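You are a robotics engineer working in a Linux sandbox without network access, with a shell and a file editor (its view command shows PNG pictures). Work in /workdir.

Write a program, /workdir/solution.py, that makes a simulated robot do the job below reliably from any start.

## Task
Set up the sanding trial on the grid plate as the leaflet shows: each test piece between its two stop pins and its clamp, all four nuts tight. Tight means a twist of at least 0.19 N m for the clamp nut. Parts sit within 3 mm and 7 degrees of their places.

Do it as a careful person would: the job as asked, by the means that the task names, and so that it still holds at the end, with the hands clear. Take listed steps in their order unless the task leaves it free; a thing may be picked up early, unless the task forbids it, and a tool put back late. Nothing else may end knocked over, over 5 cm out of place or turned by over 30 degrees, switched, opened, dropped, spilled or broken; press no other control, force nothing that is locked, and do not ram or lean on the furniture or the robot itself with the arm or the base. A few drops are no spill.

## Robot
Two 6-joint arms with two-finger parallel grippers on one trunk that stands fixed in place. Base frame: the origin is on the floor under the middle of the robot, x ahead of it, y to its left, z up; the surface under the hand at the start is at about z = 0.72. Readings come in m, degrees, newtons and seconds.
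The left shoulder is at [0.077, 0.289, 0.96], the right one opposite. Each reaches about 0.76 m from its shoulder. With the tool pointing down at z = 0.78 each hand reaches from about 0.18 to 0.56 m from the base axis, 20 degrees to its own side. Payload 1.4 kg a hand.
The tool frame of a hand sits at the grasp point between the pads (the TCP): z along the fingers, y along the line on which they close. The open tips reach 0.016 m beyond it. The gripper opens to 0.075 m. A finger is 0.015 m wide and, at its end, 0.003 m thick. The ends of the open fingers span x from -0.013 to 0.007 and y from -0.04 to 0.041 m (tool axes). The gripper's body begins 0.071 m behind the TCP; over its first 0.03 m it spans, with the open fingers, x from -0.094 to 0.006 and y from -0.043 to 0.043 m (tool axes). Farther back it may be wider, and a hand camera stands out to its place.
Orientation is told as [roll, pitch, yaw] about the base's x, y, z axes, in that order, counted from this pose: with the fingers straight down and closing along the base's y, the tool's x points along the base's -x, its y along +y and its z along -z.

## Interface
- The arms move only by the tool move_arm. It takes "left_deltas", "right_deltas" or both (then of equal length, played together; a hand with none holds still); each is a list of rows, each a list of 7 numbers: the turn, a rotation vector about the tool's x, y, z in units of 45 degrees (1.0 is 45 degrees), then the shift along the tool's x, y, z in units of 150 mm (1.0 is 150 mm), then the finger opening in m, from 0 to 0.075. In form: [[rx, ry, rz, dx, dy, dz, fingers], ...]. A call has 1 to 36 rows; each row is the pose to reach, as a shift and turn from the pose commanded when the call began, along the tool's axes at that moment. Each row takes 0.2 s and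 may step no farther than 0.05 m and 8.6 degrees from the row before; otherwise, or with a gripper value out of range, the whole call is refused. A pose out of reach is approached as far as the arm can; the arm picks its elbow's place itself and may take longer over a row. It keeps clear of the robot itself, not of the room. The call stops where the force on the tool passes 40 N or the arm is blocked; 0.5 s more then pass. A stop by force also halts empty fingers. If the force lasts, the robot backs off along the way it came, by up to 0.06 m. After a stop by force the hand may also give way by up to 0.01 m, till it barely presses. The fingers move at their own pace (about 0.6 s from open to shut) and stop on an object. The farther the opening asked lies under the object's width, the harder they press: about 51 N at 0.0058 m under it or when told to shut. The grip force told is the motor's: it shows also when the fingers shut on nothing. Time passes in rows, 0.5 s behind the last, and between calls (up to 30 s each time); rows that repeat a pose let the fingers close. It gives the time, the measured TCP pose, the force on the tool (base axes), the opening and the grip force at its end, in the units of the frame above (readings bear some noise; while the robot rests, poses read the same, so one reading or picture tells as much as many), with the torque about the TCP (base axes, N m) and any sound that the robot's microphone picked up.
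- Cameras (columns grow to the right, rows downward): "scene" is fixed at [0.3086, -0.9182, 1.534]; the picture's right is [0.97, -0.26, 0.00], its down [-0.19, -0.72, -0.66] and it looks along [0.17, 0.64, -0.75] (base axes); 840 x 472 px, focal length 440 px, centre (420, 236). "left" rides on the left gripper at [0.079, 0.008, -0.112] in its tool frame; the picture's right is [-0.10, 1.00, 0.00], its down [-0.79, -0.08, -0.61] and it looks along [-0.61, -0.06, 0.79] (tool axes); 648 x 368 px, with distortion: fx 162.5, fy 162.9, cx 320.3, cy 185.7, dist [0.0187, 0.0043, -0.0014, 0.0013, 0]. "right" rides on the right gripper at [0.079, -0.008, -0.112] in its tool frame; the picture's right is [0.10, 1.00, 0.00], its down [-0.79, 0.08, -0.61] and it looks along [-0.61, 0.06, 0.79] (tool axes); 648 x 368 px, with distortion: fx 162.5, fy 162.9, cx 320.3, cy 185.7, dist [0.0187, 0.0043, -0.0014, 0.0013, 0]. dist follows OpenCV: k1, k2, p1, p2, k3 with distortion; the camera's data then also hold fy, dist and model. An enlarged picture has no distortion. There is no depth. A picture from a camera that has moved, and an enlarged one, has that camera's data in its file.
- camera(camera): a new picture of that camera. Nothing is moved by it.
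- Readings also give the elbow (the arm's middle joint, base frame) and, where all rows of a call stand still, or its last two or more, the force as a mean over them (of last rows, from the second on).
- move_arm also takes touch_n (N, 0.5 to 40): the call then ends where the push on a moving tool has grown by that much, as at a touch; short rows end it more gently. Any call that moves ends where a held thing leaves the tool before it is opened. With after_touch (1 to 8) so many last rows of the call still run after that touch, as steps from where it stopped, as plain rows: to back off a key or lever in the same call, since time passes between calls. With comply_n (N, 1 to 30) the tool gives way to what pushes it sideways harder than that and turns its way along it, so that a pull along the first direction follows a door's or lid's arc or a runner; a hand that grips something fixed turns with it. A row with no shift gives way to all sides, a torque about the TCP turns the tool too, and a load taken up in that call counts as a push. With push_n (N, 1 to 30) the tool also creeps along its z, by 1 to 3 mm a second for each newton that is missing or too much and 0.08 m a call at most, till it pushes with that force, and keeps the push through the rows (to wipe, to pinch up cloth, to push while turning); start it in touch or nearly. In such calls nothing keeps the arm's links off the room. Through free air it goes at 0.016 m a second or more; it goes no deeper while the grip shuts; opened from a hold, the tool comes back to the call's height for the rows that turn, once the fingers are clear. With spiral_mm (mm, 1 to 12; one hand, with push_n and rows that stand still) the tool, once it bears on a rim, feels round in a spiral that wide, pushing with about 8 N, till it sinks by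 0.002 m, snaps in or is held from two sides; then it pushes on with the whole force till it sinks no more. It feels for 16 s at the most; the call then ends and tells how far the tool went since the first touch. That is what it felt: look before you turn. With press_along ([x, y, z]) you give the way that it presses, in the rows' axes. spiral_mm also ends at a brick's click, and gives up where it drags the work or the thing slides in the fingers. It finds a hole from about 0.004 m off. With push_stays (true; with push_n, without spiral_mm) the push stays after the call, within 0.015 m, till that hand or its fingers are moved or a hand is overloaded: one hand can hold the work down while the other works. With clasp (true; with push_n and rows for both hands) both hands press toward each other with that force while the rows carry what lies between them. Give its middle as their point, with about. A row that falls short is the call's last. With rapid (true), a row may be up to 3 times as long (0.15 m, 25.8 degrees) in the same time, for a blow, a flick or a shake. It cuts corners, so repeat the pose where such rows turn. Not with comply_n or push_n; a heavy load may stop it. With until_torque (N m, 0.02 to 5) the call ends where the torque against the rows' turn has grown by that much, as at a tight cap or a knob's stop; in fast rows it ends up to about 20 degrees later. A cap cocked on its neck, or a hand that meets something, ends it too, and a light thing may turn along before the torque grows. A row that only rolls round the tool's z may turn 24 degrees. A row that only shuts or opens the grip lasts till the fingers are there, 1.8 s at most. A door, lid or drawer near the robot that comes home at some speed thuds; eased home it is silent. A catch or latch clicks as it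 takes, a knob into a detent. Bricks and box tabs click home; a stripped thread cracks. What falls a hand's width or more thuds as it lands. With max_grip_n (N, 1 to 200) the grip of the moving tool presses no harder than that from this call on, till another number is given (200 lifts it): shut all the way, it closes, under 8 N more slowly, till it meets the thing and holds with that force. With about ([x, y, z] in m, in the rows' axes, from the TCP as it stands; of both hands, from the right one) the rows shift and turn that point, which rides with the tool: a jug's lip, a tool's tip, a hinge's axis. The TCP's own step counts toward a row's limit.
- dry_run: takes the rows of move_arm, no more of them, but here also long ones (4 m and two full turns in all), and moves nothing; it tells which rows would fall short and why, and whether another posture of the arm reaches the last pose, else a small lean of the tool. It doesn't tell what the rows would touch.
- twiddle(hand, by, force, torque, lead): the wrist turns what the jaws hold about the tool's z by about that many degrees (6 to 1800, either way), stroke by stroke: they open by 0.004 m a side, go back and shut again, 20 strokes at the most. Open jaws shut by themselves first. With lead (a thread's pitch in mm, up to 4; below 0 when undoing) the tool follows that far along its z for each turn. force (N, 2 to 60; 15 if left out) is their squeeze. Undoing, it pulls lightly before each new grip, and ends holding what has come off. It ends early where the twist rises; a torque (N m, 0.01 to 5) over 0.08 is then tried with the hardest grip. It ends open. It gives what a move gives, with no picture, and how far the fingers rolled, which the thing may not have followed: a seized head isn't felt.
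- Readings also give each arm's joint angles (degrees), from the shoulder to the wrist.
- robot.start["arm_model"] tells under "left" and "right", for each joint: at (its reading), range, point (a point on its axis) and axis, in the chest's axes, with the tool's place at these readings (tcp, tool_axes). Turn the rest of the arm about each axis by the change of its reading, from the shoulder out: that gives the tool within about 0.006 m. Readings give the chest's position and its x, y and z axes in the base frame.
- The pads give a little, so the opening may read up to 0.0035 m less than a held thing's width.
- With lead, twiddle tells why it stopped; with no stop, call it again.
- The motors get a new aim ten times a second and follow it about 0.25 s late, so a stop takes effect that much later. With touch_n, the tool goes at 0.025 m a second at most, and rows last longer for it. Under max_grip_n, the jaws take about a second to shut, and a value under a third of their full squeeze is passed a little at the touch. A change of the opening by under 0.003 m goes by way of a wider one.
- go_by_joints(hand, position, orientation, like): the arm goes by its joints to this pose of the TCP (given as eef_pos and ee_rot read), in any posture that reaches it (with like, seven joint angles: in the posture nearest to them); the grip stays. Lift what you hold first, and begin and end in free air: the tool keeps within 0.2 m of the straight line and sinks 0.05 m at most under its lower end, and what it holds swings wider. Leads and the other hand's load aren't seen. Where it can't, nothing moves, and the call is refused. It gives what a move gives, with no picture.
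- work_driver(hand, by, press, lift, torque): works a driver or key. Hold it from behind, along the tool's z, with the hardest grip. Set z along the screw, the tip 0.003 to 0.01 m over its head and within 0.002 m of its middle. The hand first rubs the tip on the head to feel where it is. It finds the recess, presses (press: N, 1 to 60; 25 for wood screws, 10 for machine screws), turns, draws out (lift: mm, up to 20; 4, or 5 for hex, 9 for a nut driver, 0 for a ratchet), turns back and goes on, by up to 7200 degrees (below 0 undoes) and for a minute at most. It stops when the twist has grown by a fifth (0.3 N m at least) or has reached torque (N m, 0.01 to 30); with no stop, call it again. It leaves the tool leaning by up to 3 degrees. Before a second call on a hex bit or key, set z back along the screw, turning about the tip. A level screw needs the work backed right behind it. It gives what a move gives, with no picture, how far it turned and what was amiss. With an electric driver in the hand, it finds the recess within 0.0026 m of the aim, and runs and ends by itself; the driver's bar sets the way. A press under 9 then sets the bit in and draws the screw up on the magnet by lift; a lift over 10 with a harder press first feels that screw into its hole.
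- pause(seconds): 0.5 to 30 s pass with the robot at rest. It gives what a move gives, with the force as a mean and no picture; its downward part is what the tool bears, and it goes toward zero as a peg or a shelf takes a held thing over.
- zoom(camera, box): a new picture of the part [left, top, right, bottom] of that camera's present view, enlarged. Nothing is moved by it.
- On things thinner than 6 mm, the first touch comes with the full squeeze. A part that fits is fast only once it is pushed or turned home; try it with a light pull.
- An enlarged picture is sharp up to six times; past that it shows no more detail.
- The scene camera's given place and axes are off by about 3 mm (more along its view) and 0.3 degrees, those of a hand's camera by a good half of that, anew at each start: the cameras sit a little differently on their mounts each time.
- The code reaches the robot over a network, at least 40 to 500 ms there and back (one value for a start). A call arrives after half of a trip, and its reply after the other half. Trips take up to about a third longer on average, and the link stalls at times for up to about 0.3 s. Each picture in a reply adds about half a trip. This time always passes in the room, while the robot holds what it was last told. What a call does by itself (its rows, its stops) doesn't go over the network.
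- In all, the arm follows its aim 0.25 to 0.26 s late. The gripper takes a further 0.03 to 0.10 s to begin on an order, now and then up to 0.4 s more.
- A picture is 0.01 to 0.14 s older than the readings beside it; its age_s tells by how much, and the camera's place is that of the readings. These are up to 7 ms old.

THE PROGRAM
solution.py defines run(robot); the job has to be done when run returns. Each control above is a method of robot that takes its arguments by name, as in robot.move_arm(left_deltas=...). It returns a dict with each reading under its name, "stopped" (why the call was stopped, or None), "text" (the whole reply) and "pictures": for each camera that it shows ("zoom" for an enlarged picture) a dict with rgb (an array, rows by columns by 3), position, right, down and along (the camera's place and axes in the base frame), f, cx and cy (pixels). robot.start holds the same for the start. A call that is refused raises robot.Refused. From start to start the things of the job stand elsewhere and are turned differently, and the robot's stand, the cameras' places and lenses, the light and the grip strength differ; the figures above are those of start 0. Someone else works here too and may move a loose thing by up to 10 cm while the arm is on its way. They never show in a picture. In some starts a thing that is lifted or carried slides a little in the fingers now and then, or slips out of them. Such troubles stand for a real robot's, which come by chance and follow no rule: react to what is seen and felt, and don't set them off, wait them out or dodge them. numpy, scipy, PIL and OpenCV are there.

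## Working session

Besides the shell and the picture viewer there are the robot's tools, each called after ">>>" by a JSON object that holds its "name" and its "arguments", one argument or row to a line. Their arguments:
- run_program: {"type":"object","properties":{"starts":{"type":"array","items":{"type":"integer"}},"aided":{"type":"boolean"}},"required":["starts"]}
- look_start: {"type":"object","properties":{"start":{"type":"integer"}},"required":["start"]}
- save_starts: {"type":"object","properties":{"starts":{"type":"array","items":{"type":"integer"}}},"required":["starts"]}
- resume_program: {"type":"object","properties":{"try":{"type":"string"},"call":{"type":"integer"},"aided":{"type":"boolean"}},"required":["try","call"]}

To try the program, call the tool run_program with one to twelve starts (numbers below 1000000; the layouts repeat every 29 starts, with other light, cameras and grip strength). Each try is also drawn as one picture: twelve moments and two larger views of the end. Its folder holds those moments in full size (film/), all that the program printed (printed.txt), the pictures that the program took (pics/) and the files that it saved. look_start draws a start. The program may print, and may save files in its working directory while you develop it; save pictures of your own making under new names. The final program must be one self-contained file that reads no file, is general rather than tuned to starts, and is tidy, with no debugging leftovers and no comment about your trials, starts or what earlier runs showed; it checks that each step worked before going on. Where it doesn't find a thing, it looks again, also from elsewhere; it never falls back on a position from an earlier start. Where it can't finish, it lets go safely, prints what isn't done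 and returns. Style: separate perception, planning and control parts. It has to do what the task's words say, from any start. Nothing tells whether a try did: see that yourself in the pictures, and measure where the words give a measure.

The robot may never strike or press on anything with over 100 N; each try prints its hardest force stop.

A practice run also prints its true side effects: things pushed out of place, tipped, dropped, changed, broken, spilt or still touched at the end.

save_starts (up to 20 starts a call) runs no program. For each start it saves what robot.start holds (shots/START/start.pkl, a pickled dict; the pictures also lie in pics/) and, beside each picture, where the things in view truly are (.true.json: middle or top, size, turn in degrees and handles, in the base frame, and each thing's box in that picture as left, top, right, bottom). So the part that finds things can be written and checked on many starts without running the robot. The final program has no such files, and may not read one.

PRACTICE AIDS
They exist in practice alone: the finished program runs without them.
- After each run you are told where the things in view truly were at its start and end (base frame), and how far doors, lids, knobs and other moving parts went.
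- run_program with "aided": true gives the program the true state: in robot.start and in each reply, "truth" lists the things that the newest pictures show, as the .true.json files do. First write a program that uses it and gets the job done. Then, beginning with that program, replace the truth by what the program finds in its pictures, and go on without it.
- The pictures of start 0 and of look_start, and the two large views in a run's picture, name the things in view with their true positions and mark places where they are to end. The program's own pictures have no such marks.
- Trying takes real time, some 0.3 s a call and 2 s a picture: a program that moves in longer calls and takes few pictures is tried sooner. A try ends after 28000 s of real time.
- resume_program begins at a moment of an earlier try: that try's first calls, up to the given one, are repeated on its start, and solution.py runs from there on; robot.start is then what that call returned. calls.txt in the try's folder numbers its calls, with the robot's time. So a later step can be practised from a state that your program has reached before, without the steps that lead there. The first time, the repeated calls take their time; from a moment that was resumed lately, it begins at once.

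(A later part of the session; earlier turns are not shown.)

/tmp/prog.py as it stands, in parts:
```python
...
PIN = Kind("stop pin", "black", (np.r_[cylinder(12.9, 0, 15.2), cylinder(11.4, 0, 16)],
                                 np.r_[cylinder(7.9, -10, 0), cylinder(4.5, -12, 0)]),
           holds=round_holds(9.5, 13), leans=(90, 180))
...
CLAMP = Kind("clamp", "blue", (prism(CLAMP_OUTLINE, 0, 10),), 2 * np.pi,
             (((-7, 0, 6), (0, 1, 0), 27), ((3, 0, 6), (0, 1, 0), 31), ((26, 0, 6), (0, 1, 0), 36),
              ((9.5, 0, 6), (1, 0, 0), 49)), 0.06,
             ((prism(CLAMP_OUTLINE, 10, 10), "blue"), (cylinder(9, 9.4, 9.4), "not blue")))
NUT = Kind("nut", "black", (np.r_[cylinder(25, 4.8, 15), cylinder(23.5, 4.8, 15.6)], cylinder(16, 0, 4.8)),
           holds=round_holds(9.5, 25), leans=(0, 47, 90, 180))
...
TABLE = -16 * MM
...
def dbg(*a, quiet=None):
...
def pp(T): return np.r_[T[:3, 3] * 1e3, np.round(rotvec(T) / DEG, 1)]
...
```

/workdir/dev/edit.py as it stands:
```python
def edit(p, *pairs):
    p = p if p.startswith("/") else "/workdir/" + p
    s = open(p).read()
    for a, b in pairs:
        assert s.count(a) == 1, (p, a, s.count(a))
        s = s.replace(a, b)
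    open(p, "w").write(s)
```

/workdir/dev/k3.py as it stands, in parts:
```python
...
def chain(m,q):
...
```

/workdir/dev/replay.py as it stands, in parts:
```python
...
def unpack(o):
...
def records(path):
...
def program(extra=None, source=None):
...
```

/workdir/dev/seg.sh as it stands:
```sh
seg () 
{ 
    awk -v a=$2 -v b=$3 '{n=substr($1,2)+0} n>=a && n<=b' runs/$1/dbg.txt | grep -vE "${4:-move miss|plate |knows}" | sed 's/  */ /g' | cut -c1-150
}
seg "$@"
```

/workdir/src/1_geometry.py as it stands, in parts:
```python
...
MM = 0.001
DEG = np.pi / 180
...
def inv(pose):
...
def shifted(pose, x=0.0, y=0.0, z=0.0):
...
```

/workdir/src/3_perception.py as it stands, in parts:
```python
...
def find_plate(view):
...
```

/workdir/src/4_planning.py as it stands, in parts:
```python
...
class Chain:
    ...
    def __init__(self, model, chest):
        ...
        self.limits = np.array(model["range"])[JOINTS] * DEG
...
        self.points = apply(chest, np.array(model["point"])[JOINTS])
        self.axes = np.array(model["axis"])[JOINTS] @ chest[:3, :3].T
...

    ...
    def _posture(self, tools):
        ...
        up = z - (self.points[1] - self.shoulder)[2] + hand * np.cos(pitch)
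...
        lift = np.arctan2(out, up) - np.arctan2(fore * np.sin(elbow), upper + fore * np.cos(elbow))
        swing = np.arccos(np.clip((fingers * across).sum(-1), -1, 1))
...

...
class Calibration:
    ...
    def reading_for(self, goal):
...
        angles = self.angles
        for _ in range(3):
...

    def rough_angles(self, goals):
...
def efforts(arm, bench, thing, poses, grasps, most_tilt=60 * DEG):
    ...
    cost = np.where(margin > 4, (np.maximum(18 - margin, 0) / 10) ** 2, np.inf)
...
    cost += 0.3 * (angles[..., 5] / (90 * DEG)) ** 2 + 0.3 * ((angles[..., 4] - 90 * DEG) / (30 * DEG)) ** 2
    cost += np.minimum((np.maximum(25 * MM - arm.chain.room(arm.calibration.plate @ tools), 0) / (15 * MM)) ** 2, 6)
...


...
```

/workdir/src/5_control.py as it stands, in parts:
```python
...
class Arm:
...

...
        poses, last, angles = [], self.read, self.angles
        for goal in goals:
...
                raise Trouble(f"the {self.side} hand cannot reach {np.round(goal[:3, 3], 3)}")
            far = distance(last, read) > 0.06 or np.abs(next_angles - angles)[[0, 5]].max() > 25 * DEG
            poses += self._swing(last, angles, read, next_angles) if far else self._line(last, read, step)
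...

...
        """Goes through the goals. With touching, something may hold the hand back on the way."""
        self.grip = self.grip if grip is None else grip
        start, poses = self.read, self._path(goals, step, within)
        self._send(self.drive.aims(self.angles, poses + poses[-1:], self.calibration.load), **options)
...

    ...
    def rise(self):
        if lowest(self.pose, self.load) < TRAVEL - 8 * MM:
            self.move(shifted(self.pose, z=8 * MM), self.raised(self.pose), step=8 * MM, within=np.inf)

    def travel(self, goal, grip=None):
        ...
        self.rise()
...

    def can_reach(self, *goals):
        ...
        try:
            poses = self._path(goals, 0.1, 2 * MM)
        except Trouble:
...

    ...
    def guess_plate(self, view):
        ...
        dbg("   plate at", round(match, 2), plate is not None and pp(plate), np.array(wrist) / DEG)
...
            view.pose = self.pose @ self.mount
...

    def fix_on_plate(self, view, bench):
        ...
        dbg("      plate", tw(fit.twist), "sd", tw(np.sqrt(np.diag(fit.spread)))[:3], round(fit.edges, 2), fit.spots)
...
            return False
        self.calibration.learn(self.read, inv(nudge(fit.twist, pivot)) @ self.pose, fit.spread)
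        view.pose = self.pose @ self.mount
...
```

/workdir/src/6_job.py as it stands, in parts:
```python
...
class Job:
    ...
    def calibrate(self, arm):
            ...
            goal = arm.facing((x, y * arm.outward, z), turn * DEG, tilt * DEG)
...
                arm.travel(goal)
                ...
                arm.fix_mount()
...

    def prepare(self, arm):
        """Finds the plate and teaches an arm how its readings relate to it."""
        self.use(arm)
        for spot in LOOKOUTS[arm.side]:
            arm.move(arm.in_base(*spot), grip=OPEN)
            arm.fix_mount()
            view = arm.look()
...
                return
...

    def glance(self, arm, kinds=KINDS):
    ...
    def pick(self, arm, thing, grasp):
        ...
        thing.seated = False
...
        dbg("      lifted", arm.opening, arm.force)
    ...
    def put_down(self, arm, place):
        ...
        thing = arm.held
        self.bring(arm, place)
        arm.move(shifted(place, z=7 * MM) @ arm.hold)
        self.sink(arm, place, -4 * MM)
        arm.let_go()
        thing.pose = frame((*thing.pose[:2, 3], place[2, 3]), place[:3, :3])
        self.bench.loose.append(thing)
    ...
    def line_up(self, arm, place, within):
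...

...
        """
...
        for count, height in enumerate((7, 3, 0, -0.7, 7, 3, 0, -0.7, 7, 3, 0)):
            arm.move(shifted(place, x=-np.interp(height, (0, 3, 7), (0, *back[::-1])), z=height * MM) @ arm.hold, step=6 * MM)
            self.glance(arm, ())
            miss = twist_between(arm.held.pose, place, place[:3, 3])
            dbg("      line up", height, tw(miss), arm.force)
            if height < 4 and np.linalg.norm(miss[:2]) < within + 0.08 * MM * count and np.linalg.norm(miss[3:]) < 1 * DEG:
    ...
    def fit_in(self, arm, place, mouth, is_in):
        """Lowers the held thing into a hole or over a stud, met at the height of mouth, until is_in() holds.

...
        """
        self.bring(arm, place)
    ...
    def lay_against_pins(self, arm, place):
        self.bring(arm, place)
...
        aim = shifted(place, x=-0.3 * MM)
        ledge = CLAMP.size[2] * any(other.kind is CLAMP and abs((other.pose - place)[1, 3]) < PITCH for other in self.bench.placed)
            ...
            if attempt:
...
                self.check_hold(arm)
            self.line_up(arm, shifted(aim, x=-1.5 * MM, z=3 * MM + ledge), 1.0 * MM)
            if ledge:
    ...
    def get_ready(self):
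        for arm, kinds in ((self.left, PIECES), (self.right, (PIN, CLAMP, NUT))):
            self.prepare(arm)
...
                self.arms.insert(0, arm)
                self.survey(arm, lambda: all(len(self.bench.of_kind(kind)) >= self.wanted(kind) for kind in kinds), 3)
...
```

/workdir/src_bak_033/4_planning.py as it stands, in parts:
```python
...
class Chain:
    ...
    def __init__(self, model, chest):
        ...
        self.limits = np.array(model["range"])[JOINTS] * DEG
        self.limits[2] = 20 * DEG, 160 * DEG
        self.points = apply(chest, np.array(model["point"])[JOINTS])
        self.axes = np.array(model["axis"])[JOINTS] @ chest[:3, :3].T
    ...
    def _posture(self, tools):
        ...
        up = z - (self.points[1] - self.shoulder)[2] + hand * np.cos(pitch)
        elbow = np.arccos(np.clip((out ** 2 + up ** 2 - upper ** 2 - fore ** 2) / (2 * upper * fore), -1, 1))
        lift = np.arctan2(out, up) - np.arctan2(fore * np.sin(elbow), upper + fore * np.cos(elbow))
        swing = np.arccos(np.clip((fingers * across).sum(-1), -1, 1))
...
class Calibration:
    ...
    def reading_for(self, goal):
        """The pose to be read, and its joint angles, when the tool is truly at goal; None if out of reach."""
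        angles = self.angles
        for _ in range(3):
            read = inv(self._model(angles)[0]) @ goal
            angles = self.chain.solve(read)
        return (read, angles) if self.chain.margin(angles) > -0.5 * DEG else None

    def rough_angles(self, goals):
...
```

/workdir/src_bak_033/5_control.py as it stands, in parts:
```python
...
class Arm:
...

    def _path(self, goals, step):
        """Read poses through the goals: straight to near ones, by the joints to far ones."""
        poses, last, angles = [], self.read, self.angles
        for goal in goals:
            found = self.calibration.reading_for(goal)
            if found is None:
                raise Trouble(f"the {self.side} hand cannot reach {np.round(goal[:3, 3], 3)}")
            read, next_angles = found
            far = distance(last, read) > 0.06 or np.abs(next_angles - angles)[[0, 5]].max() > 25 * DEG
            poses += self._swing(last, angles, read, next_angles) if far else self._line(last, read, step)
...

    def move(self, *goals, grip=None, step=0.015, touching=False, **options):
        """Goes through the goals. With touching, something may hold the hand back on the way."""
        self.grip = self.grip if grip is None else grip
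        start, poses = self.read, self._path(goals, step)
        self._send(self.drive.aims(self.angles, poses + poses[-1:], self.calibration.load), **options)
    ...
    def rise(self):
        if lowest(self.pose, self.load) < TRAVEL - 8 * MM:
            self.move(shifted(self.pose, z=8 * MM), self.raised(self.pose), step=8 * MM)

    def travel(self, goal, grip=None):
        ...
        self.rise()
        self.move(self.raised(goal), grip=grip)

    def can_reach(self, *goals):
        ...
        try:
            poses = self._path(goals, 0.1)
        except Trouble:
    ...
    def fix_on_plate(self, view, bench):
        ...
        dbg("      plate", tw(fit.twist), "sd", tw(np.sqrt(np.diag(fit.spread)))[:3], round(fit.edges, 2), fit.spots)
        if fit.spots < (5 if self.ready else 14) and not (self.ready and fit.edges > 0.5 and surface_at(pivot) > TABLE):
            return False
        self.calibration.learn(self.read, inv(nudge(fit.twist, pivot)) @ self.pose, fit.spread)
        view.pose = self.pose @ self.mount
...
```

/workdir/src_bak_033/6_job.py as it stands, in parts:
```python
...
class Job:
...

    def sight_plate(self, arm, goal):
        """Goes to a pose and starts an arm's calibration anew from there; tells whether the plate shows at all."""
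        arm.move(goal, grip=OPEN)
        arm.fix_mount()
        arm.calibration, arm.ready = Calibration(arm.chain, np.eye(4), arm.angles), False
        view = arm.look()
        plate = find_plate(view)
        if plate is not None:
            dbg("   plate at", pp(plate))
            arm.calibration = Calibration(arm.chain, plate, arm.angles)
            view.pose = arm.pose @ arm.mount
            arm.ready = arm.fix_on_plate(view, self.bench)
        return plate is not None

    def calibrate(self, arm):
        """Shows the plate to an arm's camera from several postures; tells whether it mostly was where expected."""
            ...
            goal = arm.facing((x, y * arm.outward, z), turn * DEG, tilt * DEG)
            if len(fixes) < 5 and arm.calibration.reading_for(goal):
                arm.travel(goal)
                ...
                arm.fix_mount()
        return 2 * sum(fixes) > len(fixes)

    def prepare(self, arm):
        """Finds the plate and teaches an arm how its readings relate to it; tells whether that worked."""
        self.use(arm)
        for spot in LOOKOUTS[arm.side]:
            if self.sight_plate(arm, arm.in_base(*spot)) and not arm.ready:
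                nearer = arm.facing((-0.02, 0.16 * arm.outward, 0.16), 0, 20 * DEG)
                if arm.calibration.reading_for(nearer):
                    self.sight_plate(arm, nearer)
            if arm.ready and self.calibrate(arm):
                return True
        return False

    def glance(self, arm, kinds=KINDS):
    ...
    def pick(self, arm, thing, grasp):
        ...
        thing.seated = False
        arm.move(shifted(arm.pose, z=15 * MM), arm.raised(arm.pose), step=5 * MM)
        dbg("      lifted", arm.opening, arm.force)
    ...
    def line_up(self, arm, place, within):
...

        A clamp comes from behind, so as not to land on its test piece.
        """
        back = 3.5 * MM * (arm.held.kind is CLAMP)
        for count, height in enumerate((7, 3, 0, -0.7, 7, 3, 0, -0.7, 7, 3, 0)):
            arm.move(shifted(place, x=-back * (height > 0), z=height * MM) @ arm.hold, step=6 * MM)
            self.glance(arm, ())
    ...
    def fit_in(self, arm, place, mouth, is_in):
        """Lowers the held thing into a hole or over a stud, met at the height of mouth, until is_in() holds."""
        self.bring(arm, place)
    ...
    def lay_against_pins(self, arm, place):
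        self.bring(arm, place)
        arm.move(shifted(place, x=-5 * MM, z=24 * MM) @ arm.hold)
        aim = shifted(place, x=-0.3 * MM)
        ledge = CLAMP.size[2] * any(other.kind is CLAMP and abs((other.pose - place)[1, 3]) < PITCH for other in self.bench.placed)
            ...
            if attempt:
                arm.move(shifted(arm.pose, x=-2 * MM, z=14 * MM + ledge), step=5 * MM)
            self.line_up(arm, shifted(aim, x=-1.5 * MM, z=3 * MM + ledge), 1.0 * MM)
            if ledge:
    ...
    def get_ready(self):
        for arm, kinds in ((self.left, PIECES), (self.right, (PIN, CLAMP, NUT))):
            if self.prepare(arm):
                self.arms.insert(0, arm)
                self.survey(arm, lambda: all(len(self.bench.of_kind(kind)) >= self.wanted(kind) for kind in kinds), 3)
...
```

```bash
cd /workdir && python3 - <<'E'
import sys; sys.path.insert(0,'dev')
from edit import edit
edit('src/4_planning.py',
('''        elbow = np.arccos(np.clip((out ** 2 + up ** 2 - upper ** 2 - fore ** 2) / (2 * upper * fore), -1, 1))
''','''        elbow = np.arccos(np.clip((out ** 2 + up ** 2 - upper ** 2 - fore ** 2) / (2 * upper * fore), -1, np.cos(15 * DEG)))
'''),
('''        self.limits[2] = 20 * DEG, 160 * DEG
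''','''        self.limits[2] = 18 * DEG, 160 * DEG
'''),
('''        """The pose to be read, and its joint angles, when the tool is truly at goal; None if out of reach."""
        angles = self.angles
        for _ in range(3):
            read = inv(self._model(angles)[0]) @ goal
            angles = self.chain.solve(read)
        return (read, angles) if self.chain.margin(angles) > -0.5 * DEG else None
''','''        """The pose to be read when the tool is as near to goal as it gets, its joint angles, and how far it stays off."""
        angles = self.angles
        for _ in range(3):
            wanted = inv(self._model(angles)[0]) @ goal
            angles = np.clip(self.chain.solve(wanted), *self.chain.limits.T)
        read = self.chain.forward(angles)[0]
        return read, angles, np.linalg.norm((read - wanted)[:3, 3])
'''),
('''    cost += 0.3 * (angles[..., 5]''','''    cost += (np.maximum(50 * DEG - angles[..., 2], 0) / (11 * DEG)) ** 2
    cost += 0.3 * (angles[..., 5]'''))
edit('src/5_control.py',
('''    def _path(self, goals, step):
        """Read poses through the goals: straight to near ones, by the joints to far ones."""''','''    def _path(self, goals, step, within):
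        """Read poses through the goals, within a distance: straight to near ones, by the joints to far ones."""'''),
('''            found = self.calibration.reading_for(goal)
            if found is None:
                raise Trouble(f"the {self.side} hand cannot reach {np.round(goal[:3, 3], 3)}")
            read, next_angles = found
''','''            read, next_angles, short = self.calibration.reading_for(goal)
            if short > within:
                raise Trouble(f"the {self.side} hand cannot reach {np.round(goal[:3, 3], 3)}")
'''),
('''    def move(self, *goals, grip=None, step=0.015, touching=False, **options):''','''    def move(self, *goals, grip=None, step=0.015, within=4 * MM, touching=False, **options):'''),
('''self.read, self._path(goals, step)''','''self.read, self._path(goals, step, within)'''),
('''self.raised(self.pose), step=8 * MM)''','''self.raised(self.pose), step=8 * MM, within=np.inf)'''),
('''        self.move(self.raised(goal), grip=grip)''','''        self.move(self.raised(goal), grip=grip, within=10 * MM)'''),
('''self._path(goals, 0.1)''','''self._path(goals, 0.1, 2 * MM)'''),
('''        found, self.ready = bool(match > 0.9), False
        self.calibration = Calibration(self.chain, self.angles, *(plate, wrist) * found)
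        view.pose = self.pose @ self.mount
        return found
''','''        if match > 0.9:
            self.calibration = Calibration(self.chain, self.angles, plate, wrist)
            view.pose = self.pose @ self.mount
        return match > 0.9
'''),
('''        if fit.spots < (5 if self.ready else 14) and not (self.ready and fit.edges > 0.5 and surface_at(pivot) > TABLE):
            return False
''','''        clear = fit.spots >= 14 and fit.edges > 0.45
        if not (clear or self.ready and (fit.spots >= 5 or fit.edges > 0.5 and surface_at(pivot) > TABLE)):
            return False
'''))
edit('src/6_job.py',
('''    def sight_plate(self, arm, goal):
        """Goes to a pose and starts an arm's calibration anew from there; tells whether the plate shows at all."""
        arm.move(goal, grip=OPEN)
        arm.fix_mount()
        arm.calibration, arm.ready = Calibration(arm.chain, np.eye(4), arm.angles), False
        view = arm.look()
        plate = find_plate(view)
        if plate is not None:
            dbg("   plate at", pp(plate))
            arm.calibration = Calibration(arm.chain, plate, arm.angles)
            view.pose = arm.pose @ arm.mount
            arm.ready = arm.fix_on_plate(view, self.bench)
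        return plate is not None

''',''),
('''            if len(fixes) < 5 and arm.calibration.reading_for(goal):''','''            if len(fixes) < 5 and arm.is_easy(goal):'''),
('''        return 2 * sum(fixes) > len(fixes)''','''        return 2 * sum(fixes) >= len(fixes)'''),
('''            if self.sight_plate(arm, arm.in_base(*spot)) and not arm.ready:
                nearer = arm.facing((-0.02, 0.16 * arm.outward, 0.16), 0, 20 * DEG)
                if arm.calibration.reading_for(nearer):
                    self.sight_plate(arm, nearer)
            if arm.ready and self.calibrate(arm):
                return True
        return False
''','''            arm.move(arm.in_base(*spot), grip=OPEN)
            arm.fix_mount()
            view = arm.look()
            if arm.guess_plate(view) and arm.fix_on_plate(view, self.bench) and self.calibrate(arm):
                arm.ready = True
                return
            arm.calibration = Calibration(arm.chain, arm.angles)
'''),
('''how its readings relate to it; tells whether that worked."""''','''how its readings relate to it."""'''),
('''            if self.prepare(arm):
''','''            self.prepare(arm)
            if arm.ready:
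'''),
('''        arm.move(shifted(arm.pose, z=15 * MM), arm.raised(arm.pose), step=5 * MM)''','''        arm.move(shifted(arm.pose, z=15 * MM), arm.raised(arm.pose), step=5 * MM, within=np.inf)'''),
('''        A clamp comes from behind, so as not to land on its test piece.
        """
        back = 3.5 * MM * (arm.held.kind is CLAMP)
''','''        A test piece or a clamp comes from behind, so as not to land on what it is to lie against.
        """
        back = np.array([0, 0] if arm.held.kind in (PIN, NUT) else [3.5, 3.5] if arm.held.kind is CLAMP else [6, 2]) * MM
'''),
('''x=-back * (height > 0), z=height * MM)''','''x=-np.interp(height, (0, 3, 7), (0, *back[::-1])), z=height * MM)'''),
('''        self.bring(arm, place)
        for attempt in range(8):
            aside = 0.7 * np.sqrt(attempt) * MM * np.array([np.cos(2.4 * attempt), np.sin(2.4 * attempt)])
''','''        self.bring(arm, place)
        for attempt in range(8):
            aside = 0.7 * np.sqrt(attempt) * MM * np.array([np.cos(2.4 * attempt), np.sin(2.4 * attempt)])
            aside -= (2.2 + 0.6 * attempt) * MM * (place @ arm.hold)[:2, 2] * (arm.held.kind is PIN)
'''),
('''is met at the height of mouth, until is_in() holds."""''' if False else '''met at the height of mouth, until is_in() holds."""''','''met at the height of mouth, until is_in() holds.

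        A pin in a tilted hand is aimed a little short: its tip slides forward as it bears down.
        """'''),
('''        arm.move(shifted(place, x=-5 * MM, z=24 * MM) @ arm.hold)
''','''        arm.move(shifted(place, x=-9 * MM, z=24 * MM) @ arm.hold)
'''),
('''                arm.move(shifted(arm.pose, x=-2 * MM, z=14 * MM + ledge), step=5 * MM)
''','''                arm.move(shifted(arm.pose, x=-6 * MM, z=16 * MM + ledge), step=5 * MM)
                self.check_hold(arm)
'''),
('''            self.glance(arm, ())
            self.check_hold(arm)
            miss''','''            self.glance(arm, ())
            miss'''))
E
sed -i 's/arm.calibration.reading_for(goal): arm.move/arm.is_easy(goal): arm.move/' dev/expdrop.py
sed -i 's/plate = find_plate(View(pic, colour_cast(pic\[.rgb.\])))/match, plate = find_plate(View(pic, colour_cast(pic["rgb"])))/; s/if plate is not None: break/if match > 0.9: break/; s/Calibration(arm.chain, plate, arm.angles)/Calibration(arm.chain, arm.angles, plate)/' dev/plantest.py
python3 - <<'E'
import sys; sys.path.insert(0,'/workdir/dev')
from replay import *
m=program()
s=unpack(next(records('/workdir/runs/034_start8/calls.pkl')))
class R: start=s
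for side in ('left','right'):
    a=m.Arm(R,side); rng=np.random.default_rng(0); w=0
    for _ in range(300):
        q=np.radians([rng.uniform(-60,60),rng.uniform(0,80),rng.uniform(20,140),rng.uniform(-20,85),rng.uniform(50,130),rng.uniform(-110,110)])
        T=a.chain.forward(q)[0]; T2=a.chain.forward(a.chain.solve(T))[0]; w=max(w,np.linalg.norm((T-T2)[:3,3]))
    print(side,w*1e3)
E
time python3 dev/plantest.py
```

```text
left 3.575062364991997
right 3.5630964163994707
0 plate [ 418. -194.  736.    0.    0.    0.]
    nut A [('right', 0, 235)]    nut B [('right', 0, 235)]    nut C [('right', 0, 235)]    nut D [('right', 0, 235)]
1 plate [ 418. -248.  736.    0.    0.    0.]
    nut A [('right', 0, 235)]    nut B [('right', 0, 235)]    nut C [('right', 0, 235)]    nut D [('right', 0, 235)]
2 plate [ 472. -200.  736.    0.    0.    0.]
    brass test piece C right final cost 4.5 tilts [0, 0] yaws 120 0 width 50 64
    nut A [('right', 0, 235)]    nut B [('right', 0, 235)]    nut C [('right', 0, 235)]    nut D [('right', 0, 235)]
3 plate [ 460. -188.  736.    0.    0.    0.]
    brass test piece C right final cost 4.1 tilts [45, 45] yaws 65 0 width 50 64
    nut A [('right', 0, 235)]    nut B [('right', 0, 235)]    nut C [('right', 0, 235)]    nut D [('right', 0, 235)]
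4 plate [ 418. -302.  736.    0.    0.    0.]
    nut A [('right', 0, 235)]    nut B [('right', 0, 235)]    nut C [('right', 0, 235)]    nut D [('right', 0, 235)]
5 plate [ 466. -158.  736.    0.    0.    0.]
    brass test piece C right final cost 4.3 tilts [0, 0] yaws 33 0 width 50 64
    lacquered test piece D left [-60. 240. -16.   0.   0.  60.] cost 3.6 tilts [0, 0] yaws -66 -30 width 68 75
    nut A [('right', 0, 235)]    nut B [('right', 0, 235)]    nut C [('right', 0, 235)]    nut D [('right', 0, 235)]
6 plate [ 412. -254.  736.    0.    0.    0.]
    clamp A right [-164.42   32.34  -16.      0.      0.     60.  ] cost 3.8 tilts [-10, -10] yaws -82 -30 width 49 63
    nut A [('right', 0, 235)]    nut B [('right', 0, 235)]    nut C [('right', 0, 235)]    nut D [('right', 0, 235)]
7 plate [364. -98. 736.   0.   0.   0.]
    clamp A right [-104.42 -232.34  -16.      0.      0.    -60.  ] cost 4.7 tilts [-30, -30] yaws -23 -60 width 31 45
    nut A [('left', 0, 220)]    nut B [('right', 0, 220)]    nut C [('right', 0, 230)]    nut D [('right', 0, 245)]
8 plate [ 376. -152.  736.    0.    0.    0.]
    primed test piece B left [-100.  260.  -16.   -0.   -0.  -90.] cost 3.6 tilts [-20, -20] yaws 14 -90 width 50 64
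    clamp A right [-104.42 -232.34  -16.      0.      0.    -60.  ] cost 4.3 tilts [-20, -20] yaws -1 -60 width 31 45
    nut A [('right', 0, 235)]    nut B [('right', 0, 235)]    nut C [('right', 0, 245)]    nut D [('right', 0, 245)]
9 plate [ 418. -200.  736.    0.    0.    0.]
    brass test piece C right final cost 4.4 tilts [0, 0] yaws -16 0 width 50 64
    nut A [('right', 0, 235)]    nut B [('right', 0, 235)]    nut C [('right', 0, 235)]    nut D [('right', 0, 235)]
10 plate [ 460. -152.  736.    0.    0.    0.]
    brass test piece C right final cost 4.3 tilts [0, 0] yaws 22 0 width 50 64
    lacquered test piece D left [  0. 240. -16.   0.   0.  60.] cost 3.7 tilts [0, 0] yaws -72 -30 width 68 75
    nut A [('right', 0, 235)]    nut B [('right', 0, 235)]    nut C [('right', 0, 235)]    nut D [('right', 0, 235)]
11 plate [ 370. -254.  736.    0.    0.    0.]
    nut A [('right', 0, 235)]    nut B [('right', 0, 245)]    nut C [('right', 0, 245)]    nut D [('right', 0, 245)]
12 plate [ 358. -104.  736.    0.    0.    0.]
    primed test piece B left [-60. 260. -16.   0.   0. -30.] cost 3.5 tilts [-20, -20] yaws 6 -30 width 50 64
    clamp A right [-104.42 -272.34  -16.      0.      0.    -60.  ] cost 5.1 tilts [-30, -30] yaws -14 -60 width 31 45
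    nut A [('left', 0, 210)]    nut B [('right', 0, 210)]    nut C [('right', 0, 225)]    nut D [('right', 0, 245)]
13 plate [ 316. -158.  736.    0.    0.    0.]
    lacquered test piece D left [  20.  280.  -16.   -0.   -0. -120.] cost 3.5 tilts [0, 0] yaws -20 -30 width 68 75
    clamp A right [ -64.42 -252.34  -16.      0.      0.    -60.  ] cost 8.1 tilts [-30, -30] yaws -16 -60 width 36 50
    nut A [('right', -10, 155)]    nut B [('right', -10, 170)]    nut C [('right', -10, 170)]    nut D [('right', -10, 180)]
14 plate [ 358. -296.  736.    0.    0.    0.]
    nut A [('right', 0, 225)]    nut B [('right', 0, 245)]    nut C [('right', 0, 245)]    nut D [('right', 0, 245)]
real	2m28.214s
user	2m35.625s
sys	0m1.557s
```

```bash
cd /workdir && python3 - <<'E'
import sys; sys.path.insert(0,'/workdir/dev')
from replay import *
m=program(); np.set_printoptions(precision=2,suppress=True,linewidth=200)
for run in ('034_start8','034_start1','034_start4'):
  s=unpack(next(records(f'/workdir/runs/{run}/calls.pkl')))
  class R: start=s
  for side in ('left','right'):
    a=m.Arm(R,side); rng=np.random.default_rng(0); w=[]
    for _ in range(300):
        q=np.radians([rng.uniform(-60,60),rng.uniform(0,80),rng.uniform(20,140),rng.uniform(-20,85),rng.uniform(50,130),rng.uniform(-110,110)])
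        T=a.chain.forward(q)[0]; T2=a.chain.forward(a.chain.solve(T))[0]; w.append((np.linalg.norm((T-T2)[:3,3])*1e3,*np.degrees(q)))
    w=np.array(sorted(w)); print(side,np.percentile(w[:,0],[50,90,99]),w[-3:].round(1).tolist())
E
```

```text
left [0.05 0.1  3.35] [[3.4, 12.2, 30.5, 21.1, 27.1, 71.6, 109.0], [3.5, -46.2, 53.5, 20.8, -0.8, 83.7, -26.8], [3.6, 58.0, 76.9, 20.4, -11.8, 104.3, -62.0]]
right [0.06 0.12 3.35] [[3.4, 12.2, 30.5, 21.1, 27.1, 71.6, 109.0], [3.5, -46.2, 53.5, 20.8, -0.8, 83.7, -26.8], [3.6, 58.0, 76.9, 20.4, -11.8, 104.3, -62.0]]
left [0.02 0.05 3.33] [[3.4, 12.2, 30.5, 21.1, 27.1, 71.6, 109.0], [3.4, -46.2, 53.5, 20.8, -0.8, 83.7, -26.8], [3.6, 58.0, 76.9, 20.4, -11.8, 104.3, -62.0]]
right [0.02 0.06 3.34] [[3.4, 12.2, 30.5, 21.1, 27.1, 71.6, 109.0], [3.5, -46.2, 53.5, 20.8, -0.8, 83.7, -26.8], [3.6, 58.0, 76.9, 20.4, -11.8, 104.3, -62.0]]
left [0.05 0.11 3.32] [[3.4, 12.2, 30.5, 21.1, 27.1, 71.6, 109.0], [3.4, -46.2, 53.5, 20.8, -0.8, 83.7, -26.8], [3.6, 58.0, 76.9, 20.4, -11.8, 104.3, -62.0]]
right [0.02 0.05 3.33] [[3.4, 12.2, 30.5, 21.1, 27.1, 71.6, 109.0], [3.4, -46.2, 53.5, 20.8, -0.8, 83.7, -26.8], [3.6, 58.0, 76.9, 20.4, -11.8, 104.3, -62.0]]
```

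```bash
cd /workdir && python3 - <<'E'
import sys; sys.path.insert(0,'/workdir/dev')
from replay import *
m=program()
s=unpack(next(records(f'/workdir/runs/034_start8/calls.pkl')))
class R: start=s
a=m.Arm(R,'left'); print(np.degrees(a.chain.at-a.chain.signs*a.chain.posture), a.chain.signs,a.chain.lengths)
E
```

```text
[-2.76166541e-02 -1.98218312e-02  1.37926187e+01  1.66230549e+02
  1.80002971e+02  2.31530968e-03] [-1.  1.  1.  1. -1. -1.] [0.2640051  0.25221693 0.0740578 ]
```

```bash
cd /workdir && sed -i 's/np.cos(15 \* DEG)))/np.cos(8 * DEG)))/; s/self.limits\[2\] = 18 \* DEG/self.limits[2] = 21 * DEG/' src/4_planning.py && grep -n "np.cos(8\|limits\[2\]" src/4_planning.py; grep -h "DROP" -A4 runs/033_start0/dbg.txt runs/033_start9/dbg.txt | grep -E "DROP|truth" | sed 's/  */ /g' | cut -c1-170 | awk '/DROP/{k=($0~/piece|clamp/)} k' 
```

```text
15:        self.limits[2] = 21 * DEG, 160 * DEG
46:        elbow = np.arccos(np.clip((out ** 2 + up ** 2 - upper ** 2 - fore ** 2) / (2 * upper * fore), -1, np.cos(8 * DEG)))
#663 873s !! DROP beech test piece 0 [-74.29 265.33 40.82 0.3 0.2 169.1 ]
#663 873s truth [-59.79 254.22 4.14] {'size': [0.05, 0.132, 0.028], 'yaw': -104.0, 'tilt': 0}
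#717 942s !! DROP primed test piece 0 [-85.92 363.82 47.57 0.3 -0.3 1.6 ]
#717 942s truth [-70.89 346.52 3.75] {'size': [0.05, 0.1, 0.028], 'yaw': -88.0, 'tilt': 0}
#768 1008s !! DROP brass test piece 0 [185.37 207.4 45.81 0.2 -0.2 28.1 ]
#768 1008s truth [194.97 182.18 9.79] {'size': [0.05, 0.036, 0.028], 'yaw': 118.0, 'tilt': 0}
#820 1063s !! DROP lacquered test piece 0.8 [ 6.37 -48.69 39.43 -0.4 0.1 30.2 ]
#820 1063s truth [ 16.36 -65.11 41.25] {'size': [0.05, 0.068, 0.028], 'yaw': 120.0, 'tilt': 30}
#890 1161s !! DROP beech test piece 0 [ 24.35 135.79 41.81 -0.1 -1.2 -2.2 ]
#890 1161s truth [ 29.31 111.19 22.27] {'size': [0.05, 0.132, 0.028], 'yaw': -104.0, 'tilt': 0}
#1088 1483s !! DROP lacquered test piece 0.43 [ 16.88 -98.26 35.47 0.6 -0.6 36.5 ]
#1088 1483s truth [ 14.09 -116.46 22.2 ] {'size': [0.05, 0.068, 0.028], 'yaw': 129.0, 'tilt': 0}
#1166 1567s !! DROP clamp 0 [-128.96 -266.78 42.19 1.8 1.1 6.2 ]
#1166 1567s truth [-121.55 -280.21 -5.56] {'size': [0.036, 0.049, 0.01], 'yaw': -85.0, 'tilt': 0}
#1166 1567s truth [-121.57 -344.24 -5.47] {'size': [0.036, 0.049, 0.01], 'yaw': 115.0, 'tilt': 0}
#1166 1567s truth [ -2.37 -243.95 -2.95] {'size': [0.036, 0.049, 0.01], 'yaw': -99.0, 'tilt': 0}
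#1166 1567s truth [ -50.3 -336.49 -3.89] {'size': [0.036, 0.049, 0.01], 'yaw': -94.0, 'tilt': 0}
#1214 1621s !! DROP clamp 0 [-108.97 -327.26 39.81 -2.8 -0.2 -155.2 ]
#1214 1621s truth [-59.03 127.01 11.26] {'size': [0.036, 0.049, 0.01], 'yaw': -90.0, 'tilt': 0}
#1214 1621s truth [-120.56 -344.3 -5.43] {'size': [0.036, 0.049, 0.01], 'yaw': 116.0, 'tilt': 0}
#1214 1621s truth [ -2.36 -243.98 -2.92] {'size': [0.036, 0.049, 0.01], 'yaw': -99.0, 'tilt': 0}
#1214 1621s truth [ -50.3 -336.51 -3.87] {'size': [0.036, 0.049, 0.01], 'yaw': -94.0, 'tilt': 0}
#1262 1680s !! DROP clamp 0.3 [ -29.53 -171.77 40.99 1. 0.3 -5. ]
#1262 1680s truth [-58.95 126.96 11.29] {'size': [0.036, 0.049, 0.01], 'yaw': -90.0, 'tilt': 0}
#1262 1680s truth [-62. 31.01 11.36] {'size': [0.036, 0.049, 0.01], 'yaw': -91.0, 'tilt': 0}
#1262 1680s truth [ -39.1 -234.87 -3.74] {'size': [0.036, 0.049, 0.01], 'yaw': 49.0, 'tilt': 180}
#1262 1680s truth [ -50.34 -336.56 -3.85] {'size': [0.036, 0.049, 0.01], 'yaw': -94.0, 'tilt': 0}
#1314 1734s !! DROP clamp 0.4 [ -62.36 -249.53 40.79 0.8 0.1 -2.4 ]
#1314 1734s truth [-58.9 126.94 11.35] {'size': [0.036, 0.049, 0.01], 'yaw': -90.0, 'tilt': 0}
#1314 1734s truth [-61.97 30.99 11.42] {'size': [0.036, 0.049, 0.01], 'yaw': -91.0, 'tilt': 0}
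#1314 1734s truth [-64.04 -64.99 11.51] {'size': [0.036, 0.049, 0.01], 'yaw': 89.0, 'tilt': 180}
#1314 1734s truth [ -56.15 -267.36 -4.02] {'size': [0.036, 0.049, 0.01], 'yaw': -93.0, 'tilt': 0}
#805 965s !! DROP beech test piece 0.64 [-12.9 181.91 42.46 -0. -0.1 6.1 ]
#805 965s truth [-24.3 203.46 9.93] {'size': [0.05, 0.132, 0.028], 'yaw': -90.0, 'tilt': 20}
#840 999s !! DROP primed test piece 0.44 [-67.96 228.55 45.11 0.1 0. 160.1 ]
#840 999s truth [-54.67 276.16 1.48] {'size': [0.05, 0.1, 0.028], 'yaw': 65.0, 'tilt': 0}
#890 1061s !! DROP brass test piece 0 [170.39 241.39 44.74 -0. -0.1 164.2 ]
#890 1061s truth [154.5 235.22 2.22] {'size': [0.05, 0.036, 0.028], 'yaw': -106.0, 'tilt': 0}
#942 1120s !! DROP lacquered test piece 0.06 [ 75.98 279.82 41.85 0.2 -0.3 109.2 ]
#942 1120s truth [ 61.25 262.43 2.97] {'size': [0.05, 0.068, 0.028], 'yaw': 20.0, 'tilt': 0}
#1100 1274s !! DROP clamp 0.63 [-105.31 11.9 40.86 0.9 0.2 -9.3 ]
#1100 1274s truth [-92.51 3.81 7.63] {'size': [0.036, 0.049, 0.01], 'yaw': -101.0, 'tilt': 0}
#1100 1274s truth [-140.04 -350.21 -9.39] {'size': [0.036, 0.049, 0.01], 'yaw': -76.0, 'tilt': 0}
#1100 1274s truth [ -59.75 -245.95 -8.18] {'size': [0.036, 0.049, 0.01], 'yaw': -114.0, 'tilt': 0}
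#1100 1274s truth [ -25.2 -312.72 -7.77] {'size': [0.036, 0.049, 0.01], 'yaw': -99.0, 'tilt': 0}
#1157 1326s !! DROP clamp 0.35 [ -69.28 -133.36 40.79 1.6 0.8 -14.4 ]
#1157 1326s truth [-63.61 136.23 8.23] {'size': [0.036, 0.049, 0.01], 'yaw': -92.0, 'tilt': 0}
#1157 1326s truth [-140.01 -350.19 -9.33] {'size': [0.036, 0.049, 0.01], 'yaw': -76.0, 'tilt': 0}
#1157 1326s truth [ -78.54 -129.52 16.76] {'size': [0.036, 0.049, 0.01], 'yaw': -136.0, 'tilt': 40}
#1157 1326s truth [ -25.18 -312.69 -7.68] {'size': [0.036, 0.049, 0.01], 'yaw': -99.0, 'tilt': 0}
#1269 1453s !! DROP clamp 0.89 [-71.16 -74.51 42.02 0. -0.1 -1.1 ]
#1269 1453s truth [-63.5 136.18 8.26] {'size': [0.036, 0.049, 0.01], 'yaw': -92.0, 'tilt': 0}
#1269 1453s truth [-64.6 41.18 8.15] {'size': [0.036, 0.049, 0.01], 'yaw': -91.0, 'tilt': 0}
#1269 1453s truth [ -78.51 -129.57 16.78] {'size': [0.036, 0.049, 0.01], 'yaw': -136.0, 'tilt': 40}
#1269 1453s truth [-65.51 -81.85 21.01] {'size': [0.036, 0.049, 0.01], 'yaw': -90.0, 'tilt': 35}
#1399 1598s !! DROP beech test piece 0.19 [-17.24 198.58 30.81 -1.7 -0.2 179.4 ]
#1399 1598s truth [ -5.56 231.96 13.21] {'size': [0.05, 0.132, 0.028], 'yaw': -50.0, 'tilt': 90}
```

```bash
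cd /workdir && ls runs/033_start0 | head -30; cat runs/033_start0/printed.txt | tail; bash dev/seg.sh 033_start0 1262 1316 'move miss|plate|settle|line up' | head -40; python3 dev/pics.py 033_start0:1264,1269,1272,1173,1176,1313
```

```text
calls.pkl
calls.txt
dbg.txt
film
film.png
pics
printed.txt
snap_1150.pkl
snap_1198.pkl
snap_1246.pkl
snap_1297.pkl
snap_1365.pkl
snap_1545.pkl
snap_163.pkl
snap_1672.pkl
snap_1718.pkl
snap_235.pkl
snap_311.pkl
snap_34.pkl
snap_344.pkl
snap_400.pkl
snap_538.pkl
snap_647.pkl
snap_702.pkl
snap_752.pkl
snap_801.pkl
snap_84.pkl
snap_874.pkl
snap_920.pkl
solution.py
#1262 1680s !! DROP clamp 0.3 [ -29.53 -171.77 40.99 1. 0.3 -5. ]
#1262 1680s truth [-58.95 126.96 11.29] {'size': [0.036, 0.049, 0.01], 'yaw': -90.0, 'tilt': 0}
#1262 1680s truth [-62. 31.01 11.36] {'size': [0.036, 0.049, 0.01], 'yaw': -91.0, 'tilt': 0}
#1262 1680s truth [ -39.1 -234.87 -3.74] {'size': [0.036, 0.049, 0.01], 'yaw': 49.0, 'tilt': 180}
#1262 1680s truth [ -50.34 -336.56 -3.85] {'size': [0.036, 0.049, 0.01], 'yaw': -94.0, 'tilt': 0}
#1262 1680s !! the clamp was dropped
#1262 1680s STEP clamp C
#1264 1682s knows clamp [ -46.54 -319.68 -10.98 0. -0. -4. ] 0.64
#1264 1682s knows clamp [ -39.13 -217.36 -10.98 0. 0. -40.8 ] 0.85
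#1264 1682s leg right final cost 1.0 tilts [0, 0] yaws -41 0 width 31 45
#1269 1685s spot [-0.9 0.38 1.42 0.08 -0.14 -0.03] 0.87 z -14.6
#1271 1687s spot [ 0.92 0.41 -0.33 -0.01 -0.06 -0.01] 0.82 z -14.9
#1275 1691s spot [ 0.13 -1.19 -0.35 0.01 -0.1 -0.09] 0.82 z -15.3
#1276 1692s closed 0.0304 [1.2 0.3 0.6]
#1277 1692s hold [-0.88 -0.03 1.51 0.22 -1.6 0.21] 0.76
#1278 1696s lifted 0.0304 [ 0.7 -0.1 -2.8]
#1281 1698s hold [ 0.85 0.16 -2.37 -1.81 -0.92 -0.93] 0.8
#1290 1707s sink 12 [-0.33 -0.42 11.6 -0.35 0.33 -0.36] [-1.6 -0.7 0.8]
#1291 1709s sink -3 [ 0.92 -0.18 2.63 -0.25 0.13 -0.35] [-0.4 0.2 4.1]
#1292 1711s sink -7 [ 1.02 -0.19 2.22 -0.25 0.13 -0.35] [-2. -0.7 5.2]
#1297 1715s measured clamp [ 0.74 -0.62 -1.32 -0.01 -0.03 -1. ] 0.92
#1297 1715s STEP clamp D
#1297 1715s leg right final cost 0.2 tilts [0, 0] yaws -4 0 width 31 45
#1302 1719s spot [-0.75 -0.1 1.4 0.1 -0.05 0.24] 0.72 z -14.6
#1304 1721s spot [ 0.43 0.5 -0.03 0.11 -0.12 0.08] 0.81 z -14.6
#1307 1724s spot [ 1.4 -0.53 -2.15 0.09 0.25 -0.17] 0.85 z -16.7
#1308 1726s closed 0.0297 [-2.3 0. 0.3]
#1309 1726s hold [ 0.52 0.36 -1. -1.37 0.95 -0.91] 0.85
#1310 1729s lifted 0.0297 [ 0.6 -0.5 -1.3]
#1314 1734s !! DROP clamp 0.4 [ -62.36 -249.53 40.79 0.8 0.1 -2.4 ]
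#1314 1734s truth [-58.9 126.94 11.35] {'size': [0.036, 0.049, 0.01], 'yaw': -90.0, 'tilt': 0}
#1314 1734s truth [-61.97 30.99 11.42] {'size': [0.036, 0.049, 0.01], 'yaw': -91.0, 'tilt': 0}
#1314 1734s truth [-64.04 -64.99 11.51] {'size': [0.036, 0.049, 0.01], 'yaw': 89.0, 'tilt': 180}
#1314 1734s truth [ -56.15 -267.36 -4.02] {'size': [0.036, 0.049, 0.01], 'yaw': -93.0, 'tilt': 0}
#1314 1734s !! the clamp was dropped
#1314 1734s STEP clamp D
#1316 1736s knows clamp [ -54.99 -250.43 -10.99 -0. 0. -2.9 ] 0.85
#1316 1736s leg right final cost 1.3 tilts [10, 10] yaws -3 0 width 31 45Traceback (most recent call last):
  File "/workdir/dev/pics.py", line 10, in <module>
    im = list(unpack(r)['pictures'].values())[0]['rgb'].copy()
         ~~~~~~~~~~~~~~~~~~~~~~~~~~~~~~~~~~~~^^^
IndexError: list index out of range
```

```bash
cd /workdir && python3 dev/pics.py 033_start0:1269,1302,1271,1304,1297,1246; ls start0/pics; python3 -c "
from PIL import Image
im=Image.open('/workdir/runs/033_start0/film.png'); print(im.size)"
```

```text
000_left.json
000_left.png
000_right.json
000_right.png
000_scene.json
000_scene.png
(1280, 1000)
```

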